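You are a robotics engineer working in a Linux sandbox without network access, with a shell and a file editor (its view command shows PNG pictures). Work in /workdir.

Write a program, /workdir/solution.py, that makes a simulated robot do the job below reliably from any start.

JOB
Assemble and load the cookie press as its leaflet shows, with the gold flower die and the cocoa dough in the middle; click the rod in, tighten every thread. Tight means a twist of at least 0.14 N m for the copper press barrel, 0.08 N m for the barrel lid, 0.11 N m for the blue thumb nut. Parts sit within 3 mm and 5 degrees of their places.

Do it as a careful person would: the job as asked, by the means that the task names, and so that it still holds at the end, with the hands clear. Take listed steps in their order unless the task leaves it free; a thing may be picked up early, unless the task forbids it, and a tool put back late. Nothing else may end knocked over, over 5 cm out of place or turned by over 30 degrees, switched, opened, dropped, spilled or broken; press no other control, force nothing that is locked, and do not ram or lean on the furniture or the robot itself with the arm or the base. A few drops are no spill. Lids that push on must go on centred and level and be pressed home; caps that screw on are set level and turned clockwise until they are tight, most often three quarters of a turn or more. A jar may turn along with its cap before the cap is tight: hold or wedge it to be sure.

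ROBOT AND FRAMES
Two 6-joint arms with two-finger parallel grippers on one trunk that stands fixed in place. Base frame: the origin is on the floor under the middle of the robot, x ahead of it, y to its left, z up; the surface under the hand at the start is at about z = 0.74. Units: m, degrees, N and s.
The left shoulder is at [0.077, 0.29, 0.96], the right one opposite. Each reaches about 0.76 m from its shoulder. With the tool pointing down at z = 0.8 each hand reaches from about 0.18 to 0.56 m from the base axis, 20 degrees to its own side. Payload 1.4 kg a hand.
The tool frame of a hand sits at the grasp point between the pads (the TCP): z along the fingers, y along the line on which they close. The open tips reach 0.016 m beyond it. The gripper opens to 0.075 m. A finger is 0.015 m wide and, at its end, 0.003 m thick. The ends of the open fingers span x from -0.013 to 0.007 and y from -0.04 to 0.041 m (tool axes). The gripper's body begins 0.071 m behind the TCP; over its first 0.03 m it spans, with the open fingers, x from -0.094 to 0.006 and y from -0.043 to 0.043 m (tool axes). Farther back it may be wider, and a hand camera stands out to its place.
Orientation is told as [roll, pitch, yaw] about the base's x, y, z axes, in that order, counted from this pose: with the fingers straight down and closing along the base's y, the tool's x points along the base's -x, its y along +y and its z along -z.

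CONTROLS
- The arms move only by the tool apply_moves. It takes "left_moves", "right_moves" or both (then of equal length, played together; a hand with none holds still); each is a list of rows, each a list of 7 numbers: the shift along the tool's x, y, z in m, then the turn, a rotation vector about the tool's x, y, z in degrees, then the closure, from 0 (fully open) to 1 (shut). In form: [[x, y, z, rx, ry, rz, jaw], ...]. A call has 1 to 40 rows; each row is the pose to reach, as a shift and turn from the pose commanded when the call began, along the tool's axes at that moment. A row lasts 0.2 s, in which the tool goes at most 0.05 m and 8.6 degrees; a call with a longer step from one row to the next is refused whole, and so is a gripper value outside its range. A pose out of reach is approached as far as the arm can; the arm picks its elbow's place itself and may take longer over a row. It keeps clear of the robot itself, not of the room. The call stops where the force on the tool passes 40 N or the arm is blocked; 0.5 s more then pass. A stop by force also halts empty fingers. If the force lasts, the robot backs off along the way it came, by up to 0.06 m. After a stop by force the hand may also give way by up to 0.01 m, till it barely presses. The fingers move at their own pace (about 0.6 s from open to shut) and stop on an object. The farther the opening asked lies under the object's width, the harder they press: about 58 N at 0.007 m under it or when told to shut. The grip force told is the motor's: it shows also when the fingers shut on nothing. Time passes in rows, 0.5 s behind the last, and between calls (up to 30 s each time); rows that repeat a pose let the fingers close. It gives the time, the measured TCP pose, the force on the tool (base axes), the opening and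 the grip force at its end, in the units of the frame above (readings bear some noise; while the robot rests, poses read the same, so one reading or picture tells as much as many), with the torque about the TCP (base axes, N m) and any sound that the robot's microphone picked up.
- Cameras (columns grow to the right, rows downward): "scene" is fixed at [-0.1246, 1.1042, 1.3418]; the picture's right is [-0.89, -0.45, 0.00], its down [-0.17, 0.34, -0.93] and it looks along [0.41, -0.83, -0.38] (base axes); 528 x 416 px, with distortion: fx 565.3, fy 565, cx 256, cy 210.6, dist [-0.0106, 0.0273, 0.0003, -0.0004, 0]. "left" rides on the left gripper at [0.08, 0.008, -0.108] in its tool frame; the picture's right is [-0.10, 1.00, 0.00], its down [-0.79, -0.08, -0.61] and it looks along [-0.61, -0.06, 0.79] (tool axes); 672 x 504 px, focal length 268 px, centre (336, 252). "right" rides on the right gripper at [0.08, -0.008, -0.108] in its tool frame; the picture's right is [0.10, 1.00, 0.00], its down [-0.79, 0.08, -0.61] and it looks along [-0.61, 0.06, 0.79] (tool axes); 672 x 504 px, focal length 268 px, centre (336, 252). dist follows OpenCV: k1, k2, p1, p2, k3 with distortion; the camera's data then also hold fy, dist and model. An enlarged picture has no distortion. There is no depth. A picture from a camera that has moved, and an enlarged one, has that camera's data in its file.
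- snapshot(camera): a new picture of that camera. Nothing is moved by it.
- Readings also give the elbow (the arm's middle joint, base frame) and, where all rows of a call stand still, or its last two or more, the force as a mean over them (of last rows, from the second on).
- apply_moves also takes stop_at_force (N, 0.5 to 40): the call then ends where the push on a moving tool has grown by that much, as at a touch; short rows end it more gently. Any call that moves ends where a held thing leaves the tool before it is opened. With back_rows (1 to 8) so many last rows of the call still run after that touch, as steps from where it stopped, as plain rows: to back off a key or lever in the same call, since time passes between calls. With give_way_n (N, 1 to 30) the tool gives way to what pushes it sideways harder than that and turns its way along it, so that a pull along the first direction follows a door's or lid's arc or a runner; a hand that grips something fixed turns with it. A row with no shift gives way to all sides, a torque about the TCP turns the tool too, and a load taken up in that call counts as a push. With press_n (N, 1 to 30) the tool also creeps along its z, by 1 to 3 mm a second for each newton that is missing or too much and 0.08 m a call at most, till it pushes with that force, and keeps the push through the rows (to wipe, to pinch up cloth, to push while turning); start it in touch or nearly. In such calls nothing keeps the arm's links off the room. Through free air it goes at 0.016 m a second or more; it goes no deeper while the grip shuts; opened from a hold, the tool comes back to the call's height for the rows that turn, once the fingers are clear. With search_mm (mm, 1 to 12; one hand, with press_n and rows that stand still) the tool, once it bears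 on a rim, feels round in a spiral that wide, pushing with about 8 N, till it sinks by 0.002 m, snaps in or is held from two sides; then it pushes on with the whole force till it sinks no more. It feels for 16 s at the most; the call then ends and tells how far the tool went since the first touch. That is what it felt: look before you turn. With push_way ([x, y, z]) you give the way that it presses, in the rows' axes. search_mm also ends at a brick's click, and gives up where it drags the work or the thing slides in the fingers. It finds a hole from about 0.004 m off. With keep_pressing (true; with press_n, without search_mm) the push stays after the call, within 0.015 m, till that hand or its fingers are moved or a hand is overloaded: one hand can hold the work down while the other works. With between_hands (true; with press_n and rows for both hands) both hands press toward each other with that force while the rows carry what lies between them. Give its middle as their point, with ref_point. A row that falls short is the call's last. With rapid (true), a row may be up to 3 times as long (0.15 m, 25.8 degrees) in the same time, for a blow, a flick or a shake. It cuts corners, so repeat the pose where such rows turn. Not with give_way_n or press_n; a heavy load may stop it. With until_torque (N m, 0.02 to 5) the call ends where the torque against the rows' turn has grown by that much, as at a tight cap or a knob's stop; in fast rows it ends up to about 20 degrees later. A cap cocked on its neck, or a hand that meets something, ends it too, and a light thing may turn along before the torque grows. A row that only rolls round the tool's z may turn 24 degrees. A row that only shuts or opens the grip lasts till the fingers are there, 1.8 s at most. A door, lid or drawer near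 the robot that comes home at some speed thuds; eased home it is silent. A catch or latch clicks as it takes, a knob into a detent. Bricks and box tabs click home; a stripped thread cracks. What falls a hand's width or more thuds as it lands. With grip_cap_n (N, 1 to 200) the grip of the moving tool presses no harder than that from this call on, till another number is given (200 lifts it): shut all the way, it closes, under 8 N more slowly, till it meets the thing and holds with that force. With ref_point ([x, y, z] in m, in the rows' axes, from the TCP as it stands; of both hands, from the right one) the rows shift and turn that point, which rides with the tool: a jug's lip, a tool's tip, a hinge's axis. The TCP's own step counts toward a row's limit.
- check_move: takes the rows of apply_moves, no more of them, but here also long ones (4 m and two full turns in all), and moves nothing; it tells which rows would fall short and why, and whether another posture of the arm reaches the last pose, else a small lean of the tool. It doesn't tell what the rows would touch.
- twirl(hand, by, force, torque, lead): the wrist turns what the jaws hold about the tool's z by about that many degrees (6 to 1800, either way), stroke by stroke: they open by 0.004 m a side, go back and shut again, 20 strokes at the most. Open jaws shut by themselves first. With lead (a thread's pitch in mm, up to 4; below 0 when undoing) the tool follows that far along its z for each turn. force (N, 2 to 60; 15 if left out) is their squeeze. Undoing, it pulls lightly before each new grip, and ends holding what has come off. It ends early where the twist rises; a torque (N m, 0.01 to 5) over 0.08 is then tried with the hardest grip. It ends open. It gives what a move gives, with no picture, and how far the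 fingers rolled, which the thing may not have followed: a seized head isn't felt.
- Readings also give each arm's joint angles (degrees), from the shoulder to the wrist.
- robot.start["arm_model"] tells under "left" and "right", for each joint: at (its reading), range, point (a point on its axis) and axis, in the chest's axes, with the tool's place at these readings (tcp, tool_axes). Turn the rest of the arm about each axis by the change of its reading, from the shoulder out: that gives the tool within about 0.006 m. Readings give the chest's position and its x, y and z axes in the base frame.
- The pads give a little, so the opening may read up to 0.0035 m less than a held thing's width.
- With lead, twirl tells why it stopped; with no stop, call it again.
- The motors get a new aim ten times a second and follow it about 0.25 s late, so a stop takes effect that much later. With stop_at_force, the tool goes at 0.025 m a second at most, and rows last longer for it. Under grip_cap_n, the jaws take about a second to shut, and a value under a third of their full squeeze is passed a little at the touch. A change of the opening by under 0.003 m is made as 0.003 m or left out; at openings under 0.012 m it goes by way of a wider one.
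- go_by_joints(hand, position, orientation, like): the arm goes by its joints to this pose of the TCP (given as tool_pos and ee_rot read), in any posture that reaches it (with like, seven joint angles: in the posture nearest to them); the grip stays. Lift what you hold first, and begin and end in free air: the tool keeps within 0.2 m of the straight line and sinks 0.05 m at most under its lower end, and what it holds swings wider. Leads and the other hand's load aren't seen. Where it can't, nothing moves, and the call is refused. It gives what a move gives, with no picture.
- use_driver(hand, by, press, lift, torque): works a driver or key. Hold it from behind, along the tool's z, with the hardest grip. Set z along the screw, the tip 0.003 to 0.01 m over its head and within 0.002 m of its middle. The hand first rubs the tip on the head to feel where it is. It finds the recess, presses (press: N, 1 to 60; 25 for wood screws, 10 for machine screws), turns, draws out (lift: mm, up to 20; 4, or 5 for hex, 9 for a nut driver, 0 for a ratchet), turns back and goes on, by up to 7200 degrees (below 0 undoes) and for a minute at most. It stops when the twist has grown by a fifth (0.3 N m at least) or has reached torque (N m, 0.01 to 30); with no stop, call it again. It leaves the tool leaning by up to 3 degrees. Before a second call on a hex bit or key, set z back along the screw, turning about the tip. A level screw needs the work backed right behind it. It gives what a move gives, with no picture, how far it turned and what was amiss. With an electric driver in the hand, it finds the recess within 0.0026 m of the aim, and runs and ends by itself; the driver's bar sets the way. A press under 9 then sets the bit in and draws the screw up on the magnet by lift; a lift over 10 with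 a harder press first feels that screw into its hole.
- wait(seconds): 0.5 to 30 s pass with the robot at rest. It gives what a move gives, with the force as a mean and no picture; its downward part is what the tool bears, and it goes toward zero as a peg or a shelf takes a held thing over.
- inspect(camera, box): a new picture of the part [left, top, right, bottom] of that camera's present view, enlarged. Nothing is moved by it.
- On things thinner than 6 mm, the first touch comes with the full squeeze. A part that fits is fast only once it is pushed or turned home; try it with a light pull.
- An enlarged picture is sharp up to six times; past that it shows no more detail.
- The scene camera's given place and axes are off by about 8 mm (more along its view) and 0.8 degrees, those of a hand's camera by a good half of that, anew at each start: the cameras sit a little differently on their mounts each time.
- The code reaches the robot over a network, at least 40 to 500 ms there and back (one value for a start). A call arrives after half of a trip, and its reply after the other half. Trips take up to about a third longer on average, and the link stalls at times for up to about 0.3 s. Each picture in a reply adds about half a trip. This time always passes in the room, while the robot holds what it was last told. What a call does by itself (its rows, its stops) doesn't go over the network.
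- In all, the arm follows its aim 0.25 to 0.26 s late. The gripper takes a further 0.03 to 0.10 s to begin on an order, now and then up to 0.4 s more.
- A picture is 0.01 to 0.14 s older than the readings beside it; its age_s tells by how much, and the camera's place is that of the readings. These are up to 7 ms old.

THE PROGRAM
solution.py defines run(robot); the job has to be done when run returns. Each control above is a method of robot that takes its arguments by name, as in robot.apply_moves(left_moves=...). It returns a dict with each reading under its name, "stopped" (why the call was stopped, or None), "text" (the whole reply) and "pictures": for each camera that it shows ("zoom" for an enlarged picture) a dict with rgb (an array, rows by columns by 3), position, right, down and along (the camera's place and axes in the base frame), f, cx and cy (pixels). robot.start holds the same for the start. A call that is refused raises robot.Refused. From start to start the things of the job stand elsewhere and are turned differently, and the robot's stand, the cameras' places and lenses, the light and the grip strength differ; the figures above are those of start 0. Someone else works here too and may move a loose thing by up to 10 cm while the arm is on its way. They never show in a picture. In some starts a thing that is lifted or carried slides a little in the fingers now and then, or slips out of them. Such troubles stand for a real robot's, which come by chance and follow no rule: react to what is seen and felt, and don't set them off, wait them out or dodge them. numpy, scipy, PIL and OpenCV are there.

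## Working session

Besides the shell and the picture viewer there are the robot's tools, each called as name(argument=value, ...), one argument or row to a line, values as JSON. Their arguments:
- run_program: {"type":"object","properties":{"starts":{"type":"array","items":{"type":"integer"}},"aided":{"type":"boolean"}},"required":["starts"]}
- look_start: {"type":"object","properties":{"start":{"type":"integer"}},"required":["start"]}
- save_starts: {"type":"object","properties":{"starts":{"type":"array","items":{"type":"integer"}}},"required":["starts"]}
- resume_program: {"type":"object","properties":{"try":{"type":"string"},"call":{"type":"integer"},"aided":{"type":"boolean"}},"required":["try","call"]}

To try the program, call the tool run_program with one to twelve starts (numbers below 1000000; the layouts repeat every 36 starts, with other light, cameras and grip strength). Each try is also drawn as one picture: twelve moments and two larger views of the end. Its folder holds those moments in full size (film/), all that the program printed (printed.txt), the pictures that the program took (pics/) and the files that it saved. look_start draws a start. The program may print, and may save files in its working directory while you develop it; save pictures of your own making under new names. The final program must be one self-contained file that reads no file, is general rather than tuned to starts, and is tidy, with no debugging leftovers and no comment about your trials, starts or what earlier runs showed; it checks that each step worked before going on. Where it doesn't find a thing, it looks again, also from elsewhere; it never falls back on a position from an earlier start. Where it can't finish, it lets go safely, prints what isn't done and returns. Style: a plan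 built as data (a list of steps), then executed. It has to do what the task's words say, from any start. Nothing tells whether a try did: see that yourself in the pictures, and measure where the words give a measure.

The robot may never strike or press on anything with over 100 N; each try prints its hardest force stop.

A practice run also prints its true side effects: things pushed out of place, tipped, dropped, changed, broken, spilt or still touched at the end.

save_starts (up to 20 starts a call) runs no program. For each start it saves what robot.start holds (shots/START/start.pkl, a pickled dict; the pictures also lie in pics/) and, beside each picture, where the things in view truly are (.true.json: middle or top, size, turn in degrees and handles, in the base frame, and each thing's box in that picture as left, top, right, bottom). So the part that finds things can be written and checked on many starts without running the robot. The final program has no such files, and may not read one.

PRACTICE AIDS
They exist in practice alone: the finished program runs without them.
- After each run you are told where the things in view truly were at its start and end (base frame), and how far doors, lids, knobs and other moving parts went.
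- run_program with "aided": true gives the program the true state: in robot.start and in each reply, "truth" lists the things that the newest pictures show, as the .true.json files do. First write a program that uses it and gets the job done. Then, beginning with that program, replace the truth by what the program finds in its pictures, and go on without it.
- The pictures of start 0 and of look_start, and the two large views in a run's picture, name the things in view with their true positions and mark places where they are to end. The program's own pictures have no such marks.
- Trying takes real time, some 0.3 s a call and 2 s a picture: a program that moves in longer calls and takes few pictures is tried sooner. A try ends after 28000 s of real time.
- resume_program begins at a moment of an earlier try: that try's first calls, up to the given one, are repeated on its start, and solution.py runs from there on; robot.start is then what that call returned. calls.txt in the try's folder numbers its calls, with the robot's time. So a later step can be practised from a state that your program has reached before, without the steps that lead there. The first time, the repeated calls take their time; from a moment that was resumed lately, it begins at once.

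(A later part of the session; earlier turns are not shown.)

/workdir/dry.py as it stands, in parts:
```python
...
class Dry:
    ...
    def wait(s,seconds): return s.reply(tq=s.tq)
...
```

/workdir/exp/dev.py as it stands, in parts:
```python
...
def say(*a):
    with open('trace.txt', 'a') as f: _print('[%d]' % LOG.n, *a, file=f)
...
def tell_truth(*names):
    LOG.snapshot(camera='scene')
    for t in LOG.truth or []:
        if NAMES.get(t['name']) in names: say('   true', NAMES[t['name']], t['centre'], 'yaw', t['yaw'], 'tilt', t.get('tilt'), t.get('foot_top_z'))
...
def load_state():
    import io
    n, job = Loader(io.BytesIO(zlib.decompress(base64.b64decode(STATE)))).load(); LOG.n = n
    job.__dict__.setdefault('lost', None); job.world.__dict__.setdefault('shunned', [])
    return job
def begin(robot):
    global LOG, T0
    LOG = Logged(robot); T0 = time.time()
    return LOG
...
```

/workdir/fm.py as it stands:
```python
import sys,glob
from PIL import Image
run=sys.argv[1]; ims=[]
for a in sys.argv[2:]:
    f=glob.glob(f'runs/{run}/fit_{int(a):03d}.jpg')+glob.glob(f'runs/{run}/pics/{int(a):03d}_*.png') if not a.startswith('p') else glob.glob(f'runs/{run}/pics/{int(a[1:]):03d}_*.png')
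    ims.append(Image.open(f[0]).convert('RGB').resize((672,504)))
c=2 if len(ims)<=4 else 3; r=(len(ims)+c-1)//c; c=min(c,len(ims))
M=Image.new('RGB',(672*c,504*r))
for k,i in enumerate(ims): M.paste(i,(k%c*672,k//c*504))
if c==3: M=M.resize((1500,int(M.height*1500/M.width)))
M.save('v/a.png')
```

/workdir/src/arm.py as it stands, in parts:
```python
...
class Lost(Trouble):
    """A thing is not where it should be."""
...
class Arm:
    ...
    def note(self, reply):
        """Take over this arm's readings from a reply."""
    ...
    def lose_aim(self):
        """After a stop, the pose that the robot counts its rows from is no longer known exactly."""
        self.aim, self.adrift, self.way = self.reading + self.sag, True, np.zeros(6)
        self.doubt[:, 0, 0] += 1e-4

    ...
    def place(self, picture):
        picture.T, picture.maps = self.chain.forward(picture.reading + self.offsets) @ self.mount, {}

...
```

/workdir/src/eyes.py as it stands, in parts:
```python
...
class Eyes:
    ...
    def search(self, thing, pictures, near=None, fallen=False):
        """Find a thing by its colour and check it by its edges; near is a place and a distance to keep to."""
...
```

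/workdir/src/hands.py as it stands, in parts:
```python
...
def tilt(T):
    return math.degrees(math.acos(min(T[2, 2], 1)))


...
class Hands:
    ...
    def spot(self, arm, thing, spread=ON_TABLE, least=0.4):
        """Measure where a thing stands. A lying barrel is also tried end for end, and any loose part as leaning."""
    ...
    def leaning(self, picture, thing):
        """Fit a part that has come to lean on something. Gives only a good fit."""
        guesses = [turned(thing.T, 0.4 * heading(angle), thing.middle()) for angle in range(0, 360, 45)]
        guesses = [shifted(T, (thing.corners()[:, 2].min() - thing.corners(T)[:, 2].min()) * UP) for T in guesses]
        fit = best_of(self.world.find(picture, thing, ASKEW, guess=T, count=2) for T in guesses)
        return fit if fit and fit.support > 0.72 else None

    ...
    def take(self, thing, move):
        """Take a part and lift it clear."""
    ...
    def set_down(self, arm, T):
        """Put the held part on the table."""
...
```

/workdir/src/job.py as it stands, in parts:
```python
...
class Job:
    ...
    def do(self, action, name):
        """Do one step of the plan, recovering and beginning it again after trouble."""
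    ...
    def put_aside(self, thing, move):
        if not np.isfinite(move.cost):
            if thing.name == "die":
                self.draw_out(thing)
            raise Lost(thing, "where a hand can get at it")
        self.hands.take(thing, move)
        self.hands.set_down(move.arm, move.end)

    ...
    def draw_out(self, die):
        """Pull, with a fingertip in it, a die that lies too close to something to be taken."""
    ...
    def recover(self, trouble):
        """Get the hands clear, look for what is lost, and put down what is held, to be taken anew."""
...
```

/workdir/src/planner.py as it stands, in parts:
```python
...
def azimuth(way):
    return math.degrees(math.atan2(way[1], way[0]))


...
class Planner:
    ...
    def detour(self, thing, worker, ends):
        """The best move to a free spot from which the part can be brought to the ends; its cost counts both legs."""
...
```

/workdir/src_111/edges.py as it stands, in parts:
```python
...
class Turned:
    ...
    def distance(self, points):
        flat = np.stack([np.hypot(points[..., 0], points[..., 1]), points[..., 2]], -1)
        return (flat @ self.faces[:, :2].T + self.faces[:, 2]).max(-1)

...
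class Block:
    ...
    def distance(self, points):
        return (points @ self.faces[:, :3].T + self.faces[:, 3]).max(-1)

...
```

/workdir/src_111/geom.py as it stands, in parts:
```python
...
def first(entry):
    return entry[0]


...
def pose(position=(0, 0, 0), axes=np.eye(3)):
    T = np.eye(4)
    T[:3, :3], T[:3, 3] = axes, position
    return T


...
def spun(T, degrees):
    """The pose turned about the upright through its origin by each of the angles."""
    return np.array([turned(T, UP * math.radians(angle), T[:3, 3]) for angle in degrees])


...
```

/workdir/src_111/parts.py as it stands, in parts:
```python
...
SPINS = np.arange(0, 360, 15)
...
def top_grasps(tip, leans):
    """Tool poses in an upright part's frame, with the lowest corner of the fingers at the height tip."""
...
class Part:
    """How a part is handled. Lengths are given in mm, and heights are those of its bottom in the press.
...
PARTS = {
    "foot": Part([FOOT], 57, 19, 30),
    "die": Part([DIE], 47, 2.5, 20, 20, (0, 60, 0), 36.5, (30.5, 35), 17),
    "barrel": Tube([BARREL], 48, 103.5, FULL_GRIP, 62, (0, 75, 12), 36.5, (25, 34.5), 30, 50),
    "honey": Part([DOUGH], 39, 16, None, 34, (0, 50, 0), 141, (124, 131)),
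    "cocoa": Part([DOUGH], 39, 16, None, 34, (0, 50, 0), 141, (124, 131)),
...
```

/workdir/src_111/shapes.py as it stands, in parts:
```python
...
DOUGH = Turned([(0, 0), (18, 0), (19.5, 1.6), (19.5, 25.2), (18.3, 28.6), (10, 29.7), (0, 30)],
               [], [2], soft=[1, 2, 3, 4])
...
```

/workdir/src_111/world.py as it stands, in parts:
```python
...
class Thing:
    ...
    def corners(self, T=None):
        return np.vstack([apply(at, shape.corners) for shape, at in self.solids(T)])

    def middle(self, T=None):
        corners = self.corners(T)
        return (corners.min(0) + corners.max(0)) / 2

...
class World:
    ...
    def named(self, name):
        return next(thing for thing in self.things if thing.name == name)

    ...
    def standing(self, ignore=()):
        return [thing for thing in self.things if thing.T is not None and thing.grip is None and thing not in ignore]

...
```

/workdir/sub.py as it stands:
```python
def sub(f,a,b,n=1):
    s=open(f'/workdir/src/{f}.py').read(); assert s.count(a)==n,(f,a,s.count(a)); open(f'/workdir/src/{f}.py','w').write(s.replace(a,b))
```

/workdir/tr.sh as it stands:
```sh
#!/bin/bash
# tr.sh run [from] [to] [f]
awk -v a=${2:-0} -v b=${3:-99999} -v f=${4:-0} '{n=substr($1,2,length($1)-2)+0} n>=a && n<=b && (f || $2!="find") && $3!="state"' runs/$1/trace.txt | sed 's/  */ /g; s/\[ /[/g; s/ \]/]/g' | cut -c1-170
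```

```bash
cd /workdir && cat > e22.py <<'E'
from sub import sub
sub('sight','range(0, 360, 20)) @ lying','range(0, 360, 24)) @ lying')
sub('eyes','''        """Find a thing again, from those postures first that look at where it was."""''',
'''        """Find a thing again, from those postures first that look at where it was.

        If it does not show, it may have pushed a loose part aside and lie in that one's place."""''')
sub('eyes','''            if pictures and self.search(thing, pictures, near):
                return True
        return False
''','''            if not pictures:
                continue
            if self.search(thing, pictures, near, True):
                return True
            for other in self.world.loose_round(thing, 0.14):
                self.search(other, pictures, (other.middle(), 0.1))
            if self.search(thing, pictures, near, True):
                return True
        return False
''')
sub('world','''    def clearance(self, arm, q,''','''    def loose_round(self, thing, within):
        """The parts that lie loose on the table within a distance of a thing, the nearest first."""
        others = [other for other in self.standing([thing] + self.pressed) if other.name in LOOSE]
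        gaps = [(other.distance(thing.corners()).min(), other) for other in others]
        return [other for distance, other in sorted(gaps, key=first) if distance < within]

    def clearance(self, arm, q,''')
sub('parts','''STANDS = {''','''LOOSE = "barrel", "piston", "lid", "handle", "nut"
STANDS = {''')
sub('planner','''if thing.name in ("barrel", "piston", "lid", "handle", "nut")]''','''if thing.name in LOOSE]''')
sub('parts','''class Tube(Part):''','''class Dough(Part):
    """A brittle part. With the hand leaning far enough it can be taken off its side and stood up."""

    def __init__(self):
        super().__init__([DOUGH], 39, 16, None, 34, (0, 50, 0), 141, (124, 131),
                         grasps=top_grasps(0.016, (-44, -39) + LEANS + (54,)))


class Tube(Part):''')
sub('parts','''top_grasps(self.tip, (-10, 0, 10, 20, 27, 34, 40, 45, 50)) if grasps''','''top_grasps(self.tip, LEANS) if grasps''')
sub('parts','''TURNS = spun(np.eye(4), SPINS)
''','''TURNS = spun(np.eye(4), SPINS)
LEANS = -10, 0, 10, 20, 27, 34, 40, 45, 50
''')
sub('parts','''    "honey": Part([DOUGH], 39, 16, None, 34, (0, 50, 0), 141, (124, 131)),
    "cocoa": Part([DOUGH], 39, 16, None, 34, (0, 50, 0), 141, (124, 131)),
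''','''    "honey": Dough(),
    "cocoa": Dough(),
''')
sub('hands','''A lying barrel is also tried end for end, and any loose part as leaning."""''','''One on its side is also tried end for end, and a loose part as leaning."""''')
sub('hands','''        if thing.name == "barrel" and tilt(thing.T) > 45:''','''        if tilt(thing.T) > 75:''')
sub('job','''    def put_aside(self, thing, move):
        if not np.isfinite(move.cost):
            if thing.name == "die":
                self.draw_out(thing)
            raise Lost(thing, "where a hand can get at it")
        self.hands.take(thing, move)
        self.hands.set_down(move.arm, move.end)
''','''    def put_aside(self, thing, move):
        if not np.isfinite(move.cost):
            self.make_room(thing)
            raise Lost(thing, "where a hand can get at it")
        self.hands.take(thing, move)
        self.hands.set_down(move.arm, move.end)

    def make_room(self, thing):
        """Clear away a loose part that is too near a thing for a hand to get at it."""
        for other in self.world.loose_round(thing, 0.04):
            move = self.planner.way_off(other, self.worker)
            if np.isfinite(move.cost):
                return self.put_aside(other, move)
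        if thing.name == "die":
            self.draw_out(thing)
''')
sub('job','''            anywhere = [(np.zeros(len(PARTS[thing.name].grasps)), PARTS[thing.name].grasps)] * 2
            self.put_aside(thing, planner.detour(thing, self.worker, anywhere))
''','''            self.put_aside(thing, planner.way_off(thing, self.worker))
''')
sub('planner','''    def free_way(self''','''    def way_off(self, thing, worker):
        """The best move to any free spot."""
        grasps = PARTS[thing.name].grasps
        return self.detour(thing, worker, [(np.zeros(len(grasps)), grasps)] * 2)

    def free_way(self''')
E
python3 e22.py; awk 'length>120' src/*.py; cat exp/dev.py; cat exp/r9.py; cat exp/full.py; cat mk.py
```

```text
import pickle, time, base64, zlib, os
np.set_printoptions(precision=2, suppress=True, linewidth=200)
class Logged:
    def __init__(self, robot):
        self._r = robot; self.Refused = robot.Refused; self.start = robot.start
        self._f = open('log.pkl', 'wb'); self.n = 0; self.t = 0; self.truth = robot.start.get('truth')
        self._put('start', {}, robot.start)
    def _put(self, name, kw, r):
        r = dict(r); r['pictures'] = {k: {a: b for a, b in v.items() if a != 'rgb'} for k, v in (r.get('pictures') or {}).items()}
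        pickle.dump((self.n, name, kw, r), self._f); self._f.flush()
    def note(self, tag, data):
        pickle.dump((self.n, 'note', tag, data), self._f); self._f.flush()
    def __getattr__(self, name):
        f = getattr(self._r, name)
        def call(**kw):
            t0 = time.time(); r = f(**kw); r['real'] = time.time() - t0; self.n += 1; self.t = r.get('t', self.t); self._put(name, kw, r); [say('  HEARD', l) for l in r['text'].splitlines() if 'heard' in l]; r['stopped'] and say('  STOPPED', r['stopped']); self.truth = r.get('truth', self.truth); return r
        return call
def say(*a):
    with open('trace.txt', 'a') as f: _print('[%d]' % LOG.n, *a, file=f)
_print = print
def print(*a): say('!!', *a); _print('[%d]' % LOG.n, *a)
NAMES = {'cookie press foot': 'foot', 'flower die': 'die', 'star die': 'other die', 'ribbon die': 'other die', 'honey dough round': 'honey',
         'cocoa dough round': 'cocoa', 'press piston': 'piston', 'press handle': 'handle', 'copper press barrel': 'barrel', 'piston rod': 'rod',
         'barrel lid': 'lid', 'blue thumb nut': 'nut', 'dough plate': 'plate', 'rod holder': 'rod holder', 'die holder': 'die holder'}
def true_things(truth):
    out = []; had = set()
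    for t in truth:
        n = NAMES.get(t['name']); key = (t['name'], tuple(t['centre']))
        if not n or key in had: continue
        had.add(key)
        th = Thing(n); c = np.array(t['centre']); R = rot(UP * math.radians(t['yaw']))
        if n == 'barrel':
            R = R @ rot(UP * math.pi) @ rot([0, math.radians(88.5), 0]); th.T = pose([c[0], c[1], 0.7652] - 0.056 * R[:, 2], R)
        else:
            z = {'die': .76, 'other die': .76, 'honey': .7437, 'cocoa': .7437, 'rod': .748}.get(n, .74)
            th.T = pose([c[0], c[1], z], R @ rot(UP * math.pi / 2) if n == 'die holder' else R)
        out.append(th)
    return out
def tell_truth(*names):
    LOG.snapshot(camera='scene')
    for t in LOG.truth or []:
        if NAMES.get(t['name']) in names: say('   true', NAMES[t['name']], t['centre'], 'yaw', t['yaw'], 'tilt', t.get('tilt'), t.get('foot_top_z'))
def draw(pic, solids, covers=(), img=None, col=(255, 0, 255)):
    img = pic.rgb.copy() if img is None else img
    o, P, t = visible_edges(pic, solids, covers, spacing=6)
    if len(o):
        for x, y in edge_pixels(pic, [T for _, T in solids], o, P, t)[0]: cv2.circle(img, (int(x * 16), int(y * 16)), 14, col, -1, cv2.LINE_AA, 4)
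    return img
_find = World.find
def find(self, picture, thing, spread, *a, **kw):
    guess = kw.get('guess'); guess = self.pose_of(thing) if guess is None else guess
    fit = _find(self, picture, thing, spread, *a, **kw)
    if not hasattr(picture, 'n'): picture.n = LOG.n
    LOG.note('find', dict(n=picture.n, name=thing.name, C=picture.T, guess=guess, T=fit and fit.T, support=fit and fit.support, tool=picture.arm.tool, side=picture.arm.side, width=picture.arm.width, spread=spread))
    if fit and picture.zoom > 1.05 and not (kw.get('only') or len(a) > 3):
        picture.drawn = draw(picture, thing.solids(inv(picture.T) @ fit.T), self.covers(picture, thing), getattr(picture, 'drawn', None), (0, 255, 0) if thing.grip is not None else (255, 0, 255))
        cv2.imwrite('fit_%03d.jpg' % picture.n, picture.drawn[..., ::-1])
        if VERBOSE: say('  find', thing.name, 'sup %.2f seen %.0f' % (fit.support, fit.seen * 1000), 'shift', (thing.middle(fit.T) - thing.middle(guess)) * 1000, 'turn', np.degrees(rotvec(fit.T[:3, :3] @ guess[:3, :3].T)))
    return fit
World.find = find
VERBOSE = True
class Saver(pickle.Pickler):
    def persistent_id(self, o):
        if isinstance(o, Logged): return ('robot',)
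        if isinstance(o, (Turned, Block, Part)) :
            for k, v in globals().items():
                if v is o: return ('global', k)
            for k, v in PARTS.items():
                if v is o: return ('part', k)
        if isinstance(o, Picture): return ('none',)
        if isinstance(o, type) and globals().get(o.__name__) is o and o.__module__ == World.__module__: return ('global', o.__name__)
class Loader(pickle.Unpickler):
    def persistent_load(self, p):
        return LOG if p[0] == 'robot' else None if p[0] == 'none' else PARTS[p[1]] if p[0] == 'part' else globals()[p[1]]
def save_state(job, tag):
    with open('state_%s.pkl' % tag, 'wb') as f: Saver(f, 2).dump((LOG.n, job))
    say('== state', tag, 't %.0f real %.0f s' % (LOG.t, time.time() - T0))
def load_state():
    import io
    n, job = Loader(io.BytesIO(zlib.decompress(base64.b64decode(STATE)))).load(); LOG.n = n
    job.__dict__.setdefault('lost', None); job.world.__dict__.setdefault('shunned', [])
    return job
def begin(robot):
    global LOG, T0
    LOG = Logged(robot); T0 = time.time()
    return LOG
_send = Arm.send
def send(self, aims, **options):
    before = self.reading, self.aim, self.adrift
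    _send(self, aims, **options)
    LOG.note('send', dict(side=self.side, q0=before[0], aim0=before[1], adrift=before[2], aims=aims, q1=self.reading, options=options, force=self.force, torque=self.torque, held=self.held and self.held.name))
Arm.send = send

def traced(cls, name, show):
    f = getattr(cls, name)
    def g(self, *a, **kw):
        r = f(self, *a, **kw)
        say(' ', name, *show(self, r, *a, **kw)); return r
    setattr(cls, name, g)
traced(Hands, 'take', lambda s, r, thing, move: (thing.name, move.arm.side, 'cost %.1f lean %.0f' % (move.cost, tilt(move.start @ move.grasp @ pose(axes=FINGERS_DOWN))), 'w %.1f f %.1f' % (move.arm.width * 1000, move.arm.squeeze),
       'grip err', (inv(thing.grip) @ inv(move.grasp))[:3, 3] * 1000, np.degrees(rotvec((inv(thing.grip) @ inv(move.grasp))[:3, :3]))))
traced(Hands, 'lower', lambda s, r, arm, start, end, step: ('from %.1f to %.1f reached %.1f' % tuple((z - TABLE) * 1000 for z in (start[2, 3], end[2, 3], s.world.pose_of(arm.held)[2, 3])), 'off', (arm.held.T - end)[:2, 3] * 1000, 'tilt %.1f' % tilt(arm.held.T), 'F', arm.force))
traced(Hands, 'twist', lambda s, r, arm, thing, grip, angles, push, limit: (thing.name, 'asked %.0f screwed %.0f' % (angles[-1], thing.screwed), 'result', r, 'tq', arm.torque, 'F', arm.force, 'w %.1f' % (arm.width * 1000)))
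traced(Hands, 'sight', lambda s, r, arm: (arm.held.name, 'shift', r * 1000, 'at', (s.world.pose_of(arm.held) - s.world.pressed[0].T)[:3, 3] * 1000))
traced(Hands, 'feel_rod', lambda s, r, arm, picture: ('pad at %.1f' % (apply(inv(arm.held.grip), PAD)[2] * 1000),))
traced(Job, 'prod', lambda s, r, die: (r,))
traced(Job, 'caught', lambda s, r, arm: (r,))
traced(Job, 'in_place', lambda s, r, thing, arm=None: (thing.name, r, (inv(s.foot.T) @ thing.T)[:3, 3] * 1000, 'tilt %.1f' % tilt(inv(s.foot.T) @ thing.T)))
traced(Planner, 'choose_site', lambda s, r: (r[0].side, s.site, [t.name for t in r[1]]))
traced(Job, 'read_square', lambda s, r, arm, rod: ('yaw %.1f' % (azimuth(rod.T[:3, 0]) % 90),))
traced(Job, 'level', lambda s, r, arm, thing: (thing.name, '%.1f' % (r * 1000), 'tilt %.1f' % tilt(thing.T)))
traced(Arm, 'flick', lambda s, r, bottom: ('bottom %.1f' % ((apply(bottom, PALM_POINT)[2] - TABLE - 0.215) * 1000),))
def dev_run(robot, first=0, last=len(PLAN)):
    import traceback
    robot = begin(robot)
    job = load_state() if STATE else Job(robot)
    for count, (action, name) in list(enumerate(PLAN))[first:last]:
        try:
            say('== step', count, action, name)
            job.do(action, name)
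            save_state(job, '%02d' % (count + 1))
        except (Trouble, robot.Refused):
            say(traceback.format_exc())
            job.give_up()
            print('Not done from', action, name)
            return job
        except Exception:
            print(traceback.format_exc()[-900:])
            return job
    print('done t %.0f real %.0f' % (LOG.t, time.time() - T0))
    return job
def run(robot):
    dev_run(robot, first=10, last=12)
def run(robot):
    dev_run(robot)
import sys,base64,zlib
# mk.py exp/file.py [state.pkl]
src=''.join(open(f'/workdir/src/{m}.py').read() for m in open('/workdir/src/ORDER').read().split())
if len(sys.argv)>1:
    src+=open('/workdir/exp/dev.py').read()
    src+='STATE = %r\n'%(base64.b64encode(zlib.compress(open(sys.argv[2],'rb').read())) if len(sys.argv)>2 else None)
    src+=open(sys.argv[1]).read()
compile(src,'solution.py','exec')
open('/workdir/solution.py','w').write(src)
```

```bash
cd /workdir && ./tr.sh 111_start120 235 275 | head -40; ls exp | tr '\n' ' '; grep -l lose_aim exp/*.py
```

```text
[237] in_place honey True [1.67 0.18 21.42] tilt 0.3
[237] == step 6 insert cocoa
[256] take cocoa left cost 3.4 lean 10 w 38.7 f 3.3 grip err [0.98 0.26 0.79] [0.46 -0.9 -0.15]
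[257] HEARD heard: thud
[257] STOPPED stopped in row 18 (left hand): the held thing left the tool; the commanded pose is now the measured one
[257] !! insert cocoa: the left arm was stopped: stopped in row 18 (left hand): the held thing left the tool; the commanded pose is now the measured one
[266] lower from 6.0 to -9.0 reached -9.5 off [2.08 -1.71] tilt 0.2 F [-1.5 -0.4 -0.5]
[270] !! insert cocoa: the cocoa is not where it was
c1.py c2.py c3.py c4.py c5.py c6.py clib.py common.py d1.py dev.py e2.py e3.py e4.py e5.py e90.py e91.py e92.py full.py g1.py h1.py h2.py j1.py k1.py k2.py k3.py k3.tmpl k4.py k5.tmpl m1.py m10.py m11.py m12.py m13.py m14.py m15.py m16.py m17.py m18.py m19.py m2.py m20.py m21.py m22.py m23.py m24.py m25.py m26.py m27.py m28.py m3.py m4.py m5.py m6.py m7.py m8.py m9.py p1.py p2.py r3.py r80.py r88.py r89.py r9.py s1.py exp/e92.py
exp/m14.py
exp/m21.py
exp/m24.py
exp/r80.py
exp/r88.py
```

```bash
cd /workdir && (time python3 dry.py 0 1 2 3 4 5 6 7 8 9 10 11 12 13 14 15 16 17 > /tmp/d1.txt 2>&1 &  python3 dry.py 18 19 20 21 22 23 24 25 26 27 28 29 30 31 32 33 34 35 > /tmp/d2.txt 2>&1; wait) 2>&1 | tail -3; cat /tmp/d1.txt /tmp/d2.txt | cut -c1-260
```

```text
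real	4m2.866s
user	4m0.680s
sys	0m0.431s
0 12s 860 1224 foo:L0/2 l@0.37,0.24 die:L0/3 bar:L38/14 <235> hon:L0/4 coc:L0/3 hon:L10/4 pis:L0/2 rod:L27/5 lid:L20/4 <245> han:L10/4 nut:L10/3 <150> 
1 12s 934 1364 foo:L45/13 l@0.36,0.17 die:L0/3 bar:L35/22 bar:L39/15 <235> hon:R0/6 hon:L0/2 coc:L20/5 hon:R0/6 hon:L0/2 pis:L10/2 rod:R34/8 lid:L10/3 <245> han:L10/4 nut:L10/3 <135> 
2 14s 919 1336 foo:L0/2 l@0.37,0.23 die:L0/3 bar:L9/19 bar:L48/14 <235> hon:L27/7 coc:L10/4 hon:L27/7 pis:L40/9 pis:L0/2 rod:L40/10 lid:L20/5 <245> han:R40/12 han:L10/3 nut:L10/3 <135> 
3 14s 903 1295 lid:L0/6 foo:L0/2 l@0.37,0.24 die:L0/3 bar:L38/13 <235> hon:L27/7 coc:L10/4 hon:L27/7 pis:L0/2 rod:L40/10 lid:L10/3 <245> han:R45/16 han:L10/3 nut:L10/3 <135> 
4 15s 875 1265 foo:L0/2 l@0.37,0.29 die:L0/3 bar:L48/13 <235> hon:L10/4 coc:L0/3 hon:L10/4 pis:L10/2 rod:L34/7 lid:L10/3 <245> han:R27/10 han:L10/3 nut:L10/3 <150> 
5 17s 906 1323 foo:R20/7 foo:L0/2 l@0.31,0.35 die:L0/3 bar:L38/13 <235> hon:L27/7 coc:L10/4 hon:L27/7 pis:L0/2 rod:L20/4 lid:L10/4 <255> han:L34/10 han:L0/3 nut:R10/9 nut:L0/3 <150> 
6 15s 906 1296 foo:L0/2 l@0.31,0.17 die:L0/3 bar:L39/13 <235> hon:L20/5 coc:L10/4 hon:L27/7 pis:L0/2 rod:R27/6 lid:L10/3 <245> han:R27/11 han:L0/3 nut:L10/3 <120> 
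7 15s 891 1285 foo:L10/3 l@0.31,0.19 die:L0/3 bar:L38/13 <235> hon:L20/6 coc:L10/4 hon:L20/5 pis:L10/2 rod:R34/8 lid:L10/3 <245> han:R20/9 han:L0/3 nut:L10/3 <135> 
8 13s 900 1336 lid:L0/6 foo:L0/2 l@0.36,0.34 die:L0/3 bar:L19/18 bar:L49/13 <235> hon:L10/4 coc:L0/3 hon:L0/5 pis:L0/2 rod:L34/7 lid:L10/3 <245> han:L20/5 nut:R0/8 nut:L10/3 <155> 
9 17s 925 1356 foo:L0/2 l@0.34,0.18 die:L0/3 bar:L21/20 bar:R49/15 <235> hon:L10/4 coc:L0/3 hon:L0/4 pis:L34/8 pis:L0/2 rod:R34/8 lid:L20/4 <245> han:R20/9 han:L10/3 nut:L0/3 <135> 
10 14s 921 1339 pis:L0/5 foo:L27/6 l@0.35,0.18 die:L0/3 bar:L2/18 bar:L49/13 <235> hon:L10/4 coc:L0/3 hon:L20/5 pis:L0/2 rod:R34/8 lid:L10/3 <245> han:R20/9 han:L10/3 nut:L10/3 <135> 
11 13s 892 1270 foo:L0/2 l@0.32,0.16 die:L0/3 bar:L48/13 <235> hon:L20/5 coc:L10/4 hon:L20/5 pis:L0/2 rod:R27/5 lid:L20/4 <245> han:R10/9 han:L10/3 nut:L10/3 <130> 
12 12s 877 1260 foo:L0/2 l@0.36,0.24 die:L0/3 bar:L50/15 <235> hon:L0/5 coc:L10/3 hon:L20/5 pis:L0/2 rod:L27/5 lid:L10/3 <245> han:L10/4 nut:L34/10 nut:L10/3 <150> 
13 12s 874 1247 foo:L0/2 l@0.34,0.34 die:L0/3 bar:L48/13 <235> hon:L10/4 coc:L0/3 hon:L10/4 pis:L10/2 rod:L34/7 lid:L0/3 <245> han:R10/9 han:L0/3 nut:L10/3 <145> 
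14 13s 900 1332 foo:L0/2 l@0.34,0.16 die:L0/3 bar:R38/15 <235> hon:R27/7 coc:L0/5 hon:L27/7 pis:L0/2 rod:R27/6 lid:L10/3 <245> han:R0/8 han:L10/3 nut:L10/3 <130> 
15 13s 893 1287 foo:L20/4 l@0.34,0.17 die:L0/3 bar:L48/13 <235> hon:L20/5 coc:L10/4 hon:L20/5 pis:L0/2 rod:R27/6 lid:L10/3 <245> han:R10/8 han:L10/3 nut:L10/3 <130> 
16 11s 879 1236 foo:L0/2 l@0.35,0.18 die:L0/3 bar:L38/14 <235> hon:L10/4 coc:L0/3 hon:L0/3 pis:L0/2 rod:L27/6 lid:L10/3 <245> han:L0/7 nut:L10/3 <125> 
17 12s 891 1294 foo:L10/4 l@0.31,0.35 die:L0/3 bar:L2/19 bar:L49/13 <235> hon:L10/4 coc:L0/3 hon:L10/4 pis:L0/2 rod:L27/6 lid:L0/3 <255> han:R45/12 han:L0/3 nut:L10/3 <150> 
18 14s 935 1387 nut:L0/7 foo:L27/6 l@0.40,0.23 die:L0/5 bar:L38/14 <235> hon:R10/7 hon:L0/2 coc:L20/5 hon:R0/7 hon:L0/2 pis:L0/3 rod:R45/12 lid:L10/3 <245> han:L45/13 han:L10/3 nut:L10/3 <145> 
19 12s 910 1332 foo:L0/3 l@0.36,0.34 die:L0/3 bar:L48/13 <235> hon:R0/6 hon:L0/2 coc:L20/5 hon:R0/6 hon:L0/2 pis:L0/2 rod:L40/10 lid:L10/3 <245> han:R20/9 han:L10/3 nut:L20/5 <165> 
20 13s 891 1278 foo:L0/2 l@0.36,0.23 die:L0/3 bar:L38/13 <235> hon:L10/4 coc:L0/3 hon:L10/3 pis:L0/2 rod:L27/5 lid:L10/3 <245> han:R20/9 han:L10/3 nut:L10/6 <135> 
21 14s 908 1314 foo:L27/7 r@0.34,-0.22 die:L10/8 die:R0/3 bar:R48/13 <235> hon:R0/3 coc:R0/3 hon:R0/3 pis:R0/2 rod:L50/14 lid:R10/3 <245> han:R34/11 han:R10/3 nut:L0/8 nut:R10/3 <145> 
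22 14s 904 1309 foo:L0/2 l@0.37,0.24 die:L0/3 bar:L2/18 bar:L49/13 <235> hon:L10/4 coc:L0/4 hon:L10/4 pis:L0/2 rod:L0/2 lid:L10/3 <245> han:R20/9 han:L10/3 nut:L10/3 <135> 
23 13s 905 1321 foo:L0/2 l@0.36,0.31 die:L0/3 bar:L2/18 bar:L49/13 <235> hon:L0/3 coc:L0/3 hon:L0/3 pis:L0/2 rod:L0/3 lid:L34/9 lid:L10/3 <245> han:R40/11 han:L10/3 nut:L10/3 <150> 
24 12s 896 1294 foo:L0/2 l@0.35,0.34 die:L0/3 bar:L9/17 bar:L48/13 <235> hon:L10/4 coc:L0/3 hon:L0/3 pis:L27/7 pis:L0/2 rod:L20/4 lid:L0/3 <245> han:L34/10 han:L10/3 nut:L10/3 <155> 
25 12s 868 1246 foo:L0/3 l@0.35,0.31 die:L0/3 bar:L48/14 <235> hon:L20/6 coc:L10/4 hon:L20/5 pis:L0/2 rod:L34/8 lid:L10/3 <245> han:R27/10 han:L10/3 nut:L10/3 <155> 
26 14s 890 1299 foo:L0/2 l@0.40,0.28 die:L0/3 bar:L35/22 bar:L38/15 <235> hon:L20/4 coc:L10/2 hon:L20/4 pis:L10/2 rod:L40/10 lid:L27/6 <245> han:R34/10 han:L10/3 nut:L10/3 <145> 
27 14s 894 1287 pis:L0/5 foo:L0/2 l@0.36,0.26 die:L0/3 bar:L48/13 <235> hon:L10/3 coc:L0/3 hon:L0/3 pis:L0/2 rod:L0/3 lid:L10/3 <245> han:R27/10 han:L10/3 nut:L10/3 <145> 
28 11s 859 1207 foo:L10/4 l@0.32,0.24 die:L0/3 bar:L38/13 <235> hon:L10/4 coc:L0/3 hon:L10/4 pis:L0/2 rod:L27/5 lid:L10/3 <245> han:L0/3 nut:L0/3 <145> 
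29 13s 885 1276 lid:L0/6 foo:L0/2 l@0.36,0.25 die:L0/3 bar:L48/13 <235> hon:L10/3 coc:L0/3 hon:L10/3 pis:L0/2 rod:L27/5 lid:L10/3 <245> han:L10/4 nut:R0/8 nut:L10/3 <160> 
30 14s 878 1264 foo:L0/2 l@0.37,0.28 die:L0/3 bar:L48/14 <235> hon:L10/4 coc:L0/3 hon:L10/3 pis:L0/2 rod:L10/3 lid:L0/3 <245> han:R0/8 han:L10/3 nut:L10/3 <145> 
31 13s 896 1302 lid:L0/6 foo:L0/2 l@0.36,0.30 die:L0/3 bar:L48/13 <235> hon:L10/4 coc:L0/3 hon:L10/3 pis:L34/8 pis:L0/2 rod:L40/10 lid:L10/3 <245> han:R34/10 han:L10/4 nut:L10/3 <160> 
32 11s 872 1237 nut:L0/7 foo:L0/2 l@0.36,0.30 die:L0/3 bar:L38/14 <235> hon:L10/4 coc:L0/3 hon:L10/4 pis:L0/2 rod:L27/5 lid:L10/3 <245> han:L27/7 nut:L10/3 <150> 
33 14s 904 1316 foo:L0/2 l@0.37,0.22 die:L0/3 bar:L2/18 bar:L48/13 <235> hon:L10/4 coc:L0/3 hon:L10/4 pis:L0/2 rod:L0/3 lid:L10/3 <245> han:R0/9 han:L10/3 nut:L10/3 <135> 
34 15s 928 1370 pis:L0/5 foo:L10/3 l@0.38,0.24 die:L0/3 bar:L48/14 <235> hon:R10/7 hon:L0/2 coc:L0/5 hon:L27/7 pis:L0/2 rod:R50/15 lid:L34/9 lid:L10/3 <245> han:R10/9 han:L10/3 nut:L10/3 <145> 
35 13s 881 1260 foo:L20/5 l@0.40,0.18 die:L0/3 bar:L11/20 bar:L49/14 <235> hon:L10/4 coc:L0/4 hon:L10/4 pis:L10/3 rod:L10/2 lid:L10/3 <245> han:L20/7 nut:L10/3 <140> 
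```

```bash
cd /workdir && cat exp/r88.py; sed -n 255,275p runs/111_start120/calls.txt | cut -c1-150; grep state runs/111_start120/trace.txt
```

```text
def run(robot):
    robot = begin(robot)
    job = load_state()
    for arm in job.world.arms: arm.note(robot.wait(seconds=0.5)); arm.lose_aim()
    job.world.left.jaw = 1.0
    job.part = job.world.named('die')
    job.part.T = pose([0.3, 0.2, 0.74])
    job.recover(Lost(job.part, 'there'))
    job.do('insert', 'die')
    tell_truth('die')
255 411.2 s apply_moves
256 411.4 s inspect
257 415.8 s apply_moves
258 416.7 s go_by_joints
259 419.9 s apply_moves
260 421.8 s apply_moves
261 423.1 s apply_moves
262 424.3 s apply_moves
263 425.6 s apply_moves
264 426.9 s apply_moves
265 428.1 s apply_moves
266 429.0 s apply_moves
267 430.3 s apply_moves
268 431.9 s apply_moves
269 432.1 s inspect
270 432.4 s inspect
271 434.0 s apply_moves
272 437.5 s apply_moves
273 437.6 s snapshot
274 444.6 s apply_moves
275 444.7 s snapshot
[50] == state 01 t 110 real 222 s
[69] == state 02 t 168 real 274 s
[100] == state 03 t 203 real 310 s
[133] == state 04 t 258 real 370 s
[200] == state 05 t 341 real 477 s
[237] == state 06 t 390 real 524 s
```

```bash
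cd /workdir && cat > exp/r120.py <<'E'
def run(robot):
    robot = begin(robot)
    job = load_state()
    for arm in job.world.arms: arm.note(robot.wait(seconds=0.5)); arm.lose_aim()
    job.world.left.jaw = 1 - job.world.left.width / 0.0751
    job.part = job.world.named('cocoa')
    job.part.T = pose([0.40, 0.12, 0.74])
    job.recover(Lost(job.part, 'there'))
    say('found', job.part.middle(), tilt(job.part.T), azimuth(job.part.T[:3, 2]))
    job.do('insert', 'cocoa')
    tell_truth('cocoa')
E
python3 mk.py exp/r120.py runs/111_start120/state_06.pkl
```

```text
(no output)
```

resume_program(
  try="111_start120",
  call=270,
)

```text
start 120: the program crashed; ended at 638 s after 83 calls; force stops 0; side effects: none; picture: runs/112_start120/film.png
truly, at the start (base frame, m): cookie press foot middle [0.453, 0.105, 0.756], turned 10.0 degrees; flower die middle [0.471, 0.326, 0.763], turned -89.0 degrees; honey dough round middle [0.442, -0.085, 0.759], turned -90.0 degrees; cocoa dough round middle [0.381, -0.05, 0.759], turned -90.0 degrees; honey dough round middle [0.381, -0.121, 0.759], turned -90.0 degrees; press piston middle [0.478, 0.211, 0.753], turned 72.0 degrees; press handle middle [0.349, 0.063, 0.746], turned -128.0 degrees; copper press barrel middle [0.661, 0.308, 0.765], turned 62.0 degrees; piston rod middle [0.555, 0.026, 0.795], turned -78.0 degrees; barrel lid middle [0.523, 0.415, 0.751], turned 19.0 degrees; blue thumb nut middle [0.626, 0.094, 0.748], turned 4.0 degrees; dough plate middle [0.401, -0.085, 0.746], turned -90.0 degrees; star die middle [0.391, 0.324, 0.763], turned -89.0 degrees; die holder middle [0.471, 0.326, 0.75], turned -89.0 degrees; rod holder middle [0.555, 0.026, 0.756], turned -78.0 degrees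; ribbon die middle [0.551, 0.328, 0.763], turned -89.0 degrees
truly, at the end (base frame, m): cookie press foot middle [0.362, 0.235, 0.756], turned -4.0 degrees; honey dough round middle [0.442, -0.085, 0.759], turned -90.0 degrees; cocoa dough round middle [0.479, 0.205, 0.759], turned -76.0 degrees; honey dough round middle [0.363, 0.234, 0.775], turned -144.0 degrees; press piston middle [0.358, 0.4, 0.753], turned 154.0 degrees; press handle middle [0.349, 0.063, 0.746], turned -128.0 degrees; copper press barrel middle [0.362, 0.235, 0.82], turned -98.0 degrees; piston rod middle [0.555, 0.026, 0.795], turned -78.0 degrees; barrel lid middle [0.523, 0.415, 0.751], turned 19.0 degrees; blue thumb nut middle [0.626, 0.094, 0.748], turned 4.0 degrees; die holder middle [0.471, 0.326, 0.75], turned -89.0 degrees; star die middle [0.391, 0.324, 0.763], turned -89.0 degrees; ribbon die middle [0.551, 0.328, 0.763], turned -89.0 degrees; rod holder middle [0.555, 0.026, 0.756], turned -78.0 degrees; dough plate middle [0.401, -0.085, 0.746], turned -90.0 degrees; sugar bee middle [0.595, 0.51, 0.764], turned 0.0 degrees
[276] insert cocoa: the cocoa is not where a hand can get at it
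[287] insert cocoa: the cocoa lies another way than was thought
[288] insert cocoa: the cocoa is not where a hand can get at it
[298] insert cocoa: the cocoa lies another way than was thought
[299] insert cocoa: the cocoa is not where a hand can get at it
[309] insert cocoa: the cocoa lies another way than was thought
[310] insert cocoa: the cocoa is not where a hand can get at it
[320] insert cocoa: the cocoa lies another way than was thought
Traceback (most recent call last):
  File "solution.py", line 2761, in run
    job.do('insert', 'cocoa')
    ~~~~~~^^^^^^^^^^^^^^^^^^^
  File "solution.py", line 2125, in do
    raise trouble
  File "solution.py", line 2121, in do
    return getattr(self, action)(name)
           ~~~~~~~~~~~~~~~~~~~~~^^^^^^
  File "solution.py", line 2277, in insert
    self.fetch(thing)
    ~~~~~~~~~~^^^^^^^
  File "solution.py", line 2206, in fetch
    self.put_aside(thing, aside)
    ~~~~~~~~~~~~~~^^^^^^^^^^^^^^
  File "solution.py", line 2157, in put_aside
    self.hands.take(thing, move)
    ~~~~~~~~~~~~~~~^^^^^^^^^^^^^
  File "solution.py", line 2716, in g
    r = f(self, *a, **kw)
  File "solution.py", line 1947, in take
    raise Trouble(f"the {thing.name} lies another way than was thought")
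<run_path>.Trouble: the cocoa lies another way than was thought
```

```bash
cd /workdir && cut -c1-170 runs/112_start120/trace.txt | head -70; ls runs/112_start120/fit_*.jpg | tr '\n' ' '
```

```text
[251] found [0.47 0.21 0.76] 90.0 -168.0034506759578
[254]   find piston sup 0.83 seen 394 shift [ 2.25 -0.62  0.22] turn [-0.14  0.26  0.  ]
[259]   find piston sup 0.86 seen 305 shift [-0.32  0.75 -0.37] turn [-0.04  0.21 -0.  ]
[266]   find piston sup 0.87 seen 313 shift [ 0.09 -0.28  0.9 ] turn [-0.25 -0.17  0.  ]
[266]   take piston left cost 5.5 lean 0 w 16.8 f 26.1 grip err [-0.06  0.13 -0.98] [ 0.18  0.41 -0.06]
[268]   find piston sup 0.84 seen 320 shift [-0.01 -0.01  0.1 ] turn [-0.01 -0.06 -0.  ]
[273]   lower from 6.0 to -9.0 reached 0.7 off [ 0.19 -1.73] tilt 0.2 F [-2.  -0.9 -0.4]
[276]   find piston sup 0.85 seen 447 shift [-0.36 -0.15  0.85] turn [-0.1   0.28 -0.  ]
[276] !! insert cocoa: the cocoa is not where a hand can get at it
[287]   find cocoa sup 0.82 seen 150 shift [ 5.51  0.11 -1.92] turn [ 0.02 -0.07 -0.2 ]
[287]   find cocoa sup 0.89 seen 182 shift [ 7.29  0.1  -1.92] turn [ 0.03 -0.12 -0.2 ]
[287] !! insert cocoa: the cocoa lies another way than was thought
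[288] !! insert cocoa: the cocoa is not where a hand can get at it
[298]   find cocoa sup 0.89 seen 151 shift [ 4.62 -2.87 -1.54] turn [-0.01  0.02 -0.68]
[298]   find cocoa sup 0.92 seen 182 shift [ 6.38 -2.88 -1.54] turn [ 0.01 -0.03 -0.67]
[298] !! insert cocoa: the cocoa lies another way than was thought
[299] !! insert cocoa: the cocoa is not where a hand can get at it
[309]   find cocoa sup 0.82 seen 150 shift [ 5.22 -0.04 -1.73] turn [ 0.01 -0.07 -0.41]
[309]   find cocoa sup 0.89 seen 182 shift [ 7.03 -0.04 -1.73] turn [ 0.02 -0.09 -0.42]
[309] !! insert cocoa: the cocoa lies another way than was thought
[310] !! insert cocoa: the cocoa is not where a hand can get at it
[320]   find cocoa sup 0.82 seen 151 shift [ 4.97 -2.41 -1.62] turn [ 0.   -0.02 -0.78]
[320]   find cocoa sup 0.87 seen 182 shift [ 6.77 -2.42 -1.62] turn [ 0.01 -0.05 -0.79]
[320] !! insert cocoa: the cocoa lies another way than was thought
runs/112_start120/fit_254.jpg runs/112_start120/fit_259.jpg runs/112_start120/fit_266.jpg runs/112_start120/fit_268.jpg runs/112_start120/fit_276.jpg runs/112_start120/fit_287.jpg runs/112_start120/fit_298.jpg runs/112_start120/fit_309.jpg runs/112_start120/fit_320.jpg 
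```

```bash
cd /workdir && python3 fm.py 112_start120 287 298 p287 p298
```

```text
Traceback (most recent call last):
  File "/workdir/fm.py", line 6, in <module>
    ims.append(Image.open(f[0]).convert('RGB').resize((672,504)))
                          ~^^^
IndexError: list index out of range
```

```bash
cd /workdir && python3 fm.py 112_start120 287 298 309 320
```

```text
(no output)
```

View /workdir/v/a.png

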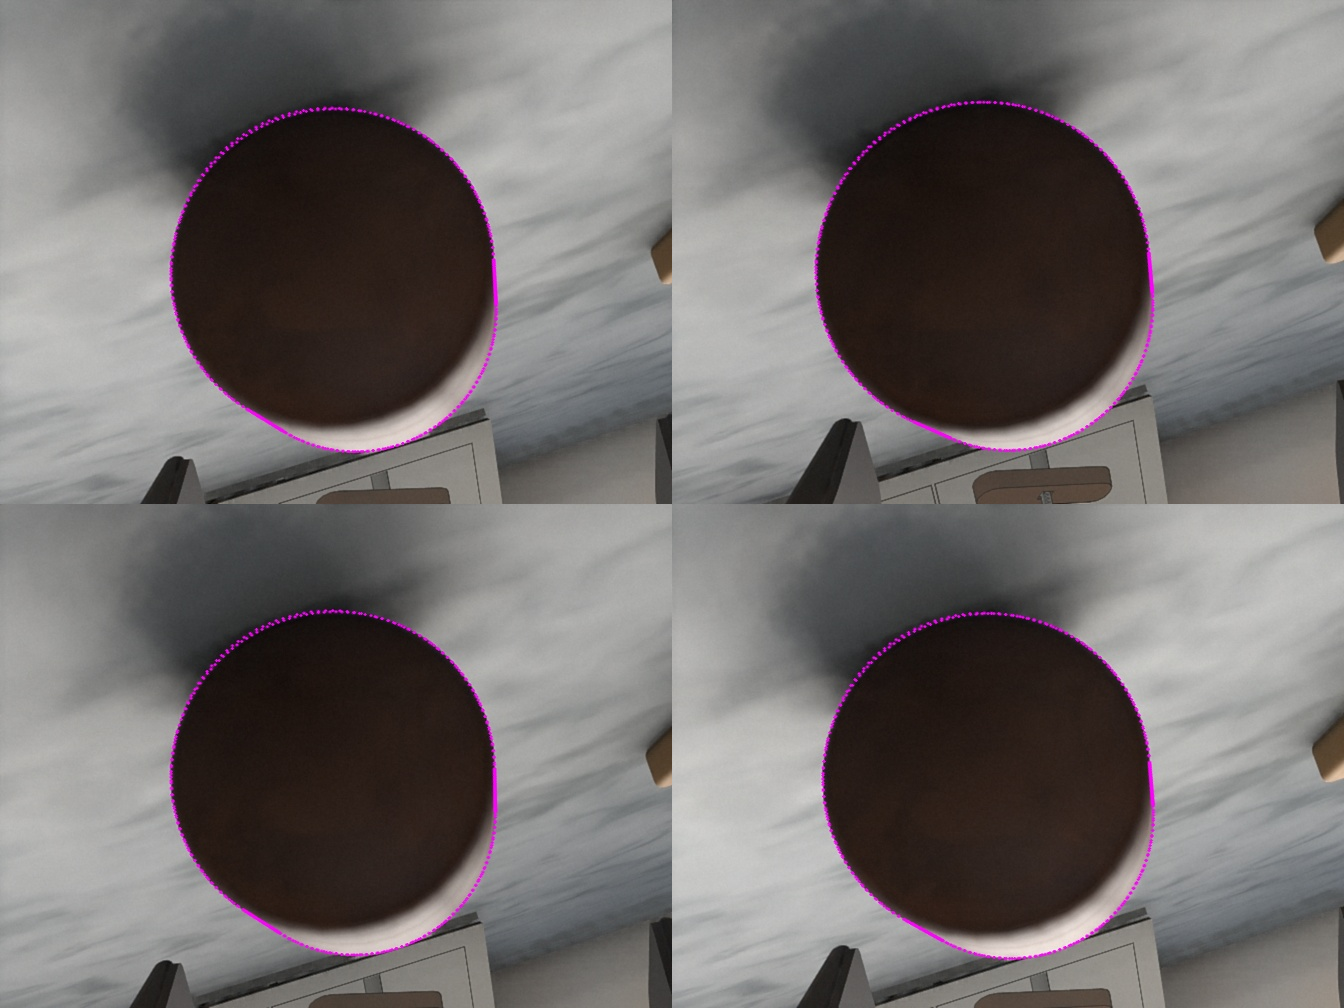

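```bash
cd /workdir && cat > e23.py <<'E'
from sub import sub
sub('hands','''One on its side is also tried end for end, and a loose part as leaning."""''','''A lying barrel is also tried end for end, and any loose part as leaning."""''')
sub('hands','''        if tilt(thing.T) > 75:''','''        if thing.name == "barrel" and tilt(thing.T) > 45:''')
E
python3 e23.py; python3 mk.py exp/r120.py runs/111_start120/state_06.pkl
```

```text
(no output)
```

resume_program(
  try="111_start120",
  call=270,
)

```text
start 120: the program ran to its end; ended at 614 s after 112 calls; force stops 0; side effects: none; picture: runs/113_start120/film.png
truly, at the start (base frame, m): cookie press foot middle [0.453, 0.105, 0.756], turned 10.0 degrees; flower die middle [0.471, 0.326, 0.763], turned -89.0 degrees; honey dough round middle [0.442, -0.085, 0.759], turned -90.0 degrees; cocoa dough round middle [0.381, -0.05, 0.759], turned -90.0 degrees; honey dough round middle [0.381, -0.121, 0.759], turned -90.0 degrees; press piston middle [0.478, 0.211, 0.753], turned 72.0 degrees; press handle middle [0.349, 0.063, 0.746], turned -128.0 degrees; copper press barrel middle [0.661, 0.308, 0.765], turned 62.0 degrees; piston rod middle [0.555, 0.026, 0.795], turned -78.0 degrees; barrel lid middle [0.523, 0.415, 0.751], turned 19.0 degrees; blue thumb nut middle [0.626, 0.094, 0.748], turned 4.0 degrees; dough plate middle [0.401, -0.085, 0.746], turned -90.0 degrees; star die middle [0.391, 0.324, 0.763], turned -89.0 degrees; die holder middle [0.471, 0.326, 0.75], turned -89.0 degrees; rod holder middle [0.555, 0.026, 0.756], turned -78.0 degrees; ribbon die middle [0.551, 0.328, 0.763], turned -89.0 degrees
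truly, at the end (base frame, m): cookie press foot middle [0.362, 0.235, 0.756], turned -4.0 degrees; honey dough round middle [0.442, -0.085, 0.759], turned -90.0 degrees; cocoa dough round middle [0.361, 0.236, 0.804], turned 34.0 degrees; press piston middle [0.358, 0.4, 0.753], turned 152.0 degrees; press handle middle [0.349, 0.063, 0.746], turned -128.0 degrees; copper press barrel middle [0.362, 0.235, 0.82], turned -98.0 degrees; piston rod middle [0.555, 0.026, 0.795], turned -78.0 degrees; barrel lid middle [0.523, 0.415, 0.751], turned 19.0 degrees; blue thumb nut middle [0.626, 0.094, 0.748], turned 4.0 degrees; star die middle [0.391, 0.324, 0.763], turned -89.0 degrees; die holder middle [0.471, 0.326, 0.75], turned -89.0 degrees; ribbon die middle [0.551, 0.328, 0.763], turned -89.0 degrees; rod holder middle [0.555, 0.026, 0.756], turned -78.0 degrees; dough plate middle [0.401, -0.085, 0.746], turned -90.0 degrees; sugar bee middle [0.595, 0.51, 0.764], turned 0.0 degrees; sugar flower middle [0.595, 0.555, 0.762], turned 0.0 degrees
[273] insert cocoa: the cocoa is not where a hand can get at it
```

```bash
cd /workdir && python3 mk.py && python3 unused.py; cp -r src src_114; python3 mk.py exp/full.py
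```

```text
unused: ['run', 'survey', 'insert', 'click', 'screw']
blue {'light'}
wooden {'light'}
outline {'eye'}
hides {'eye'}
no doc: ['outline', 'hides', 'errors']
long: [('locate', 37), ('follow', 31), ('calibrate', 37), ('take_stock', 31), ('choose_site', 36), ('line_up', 34)]
```

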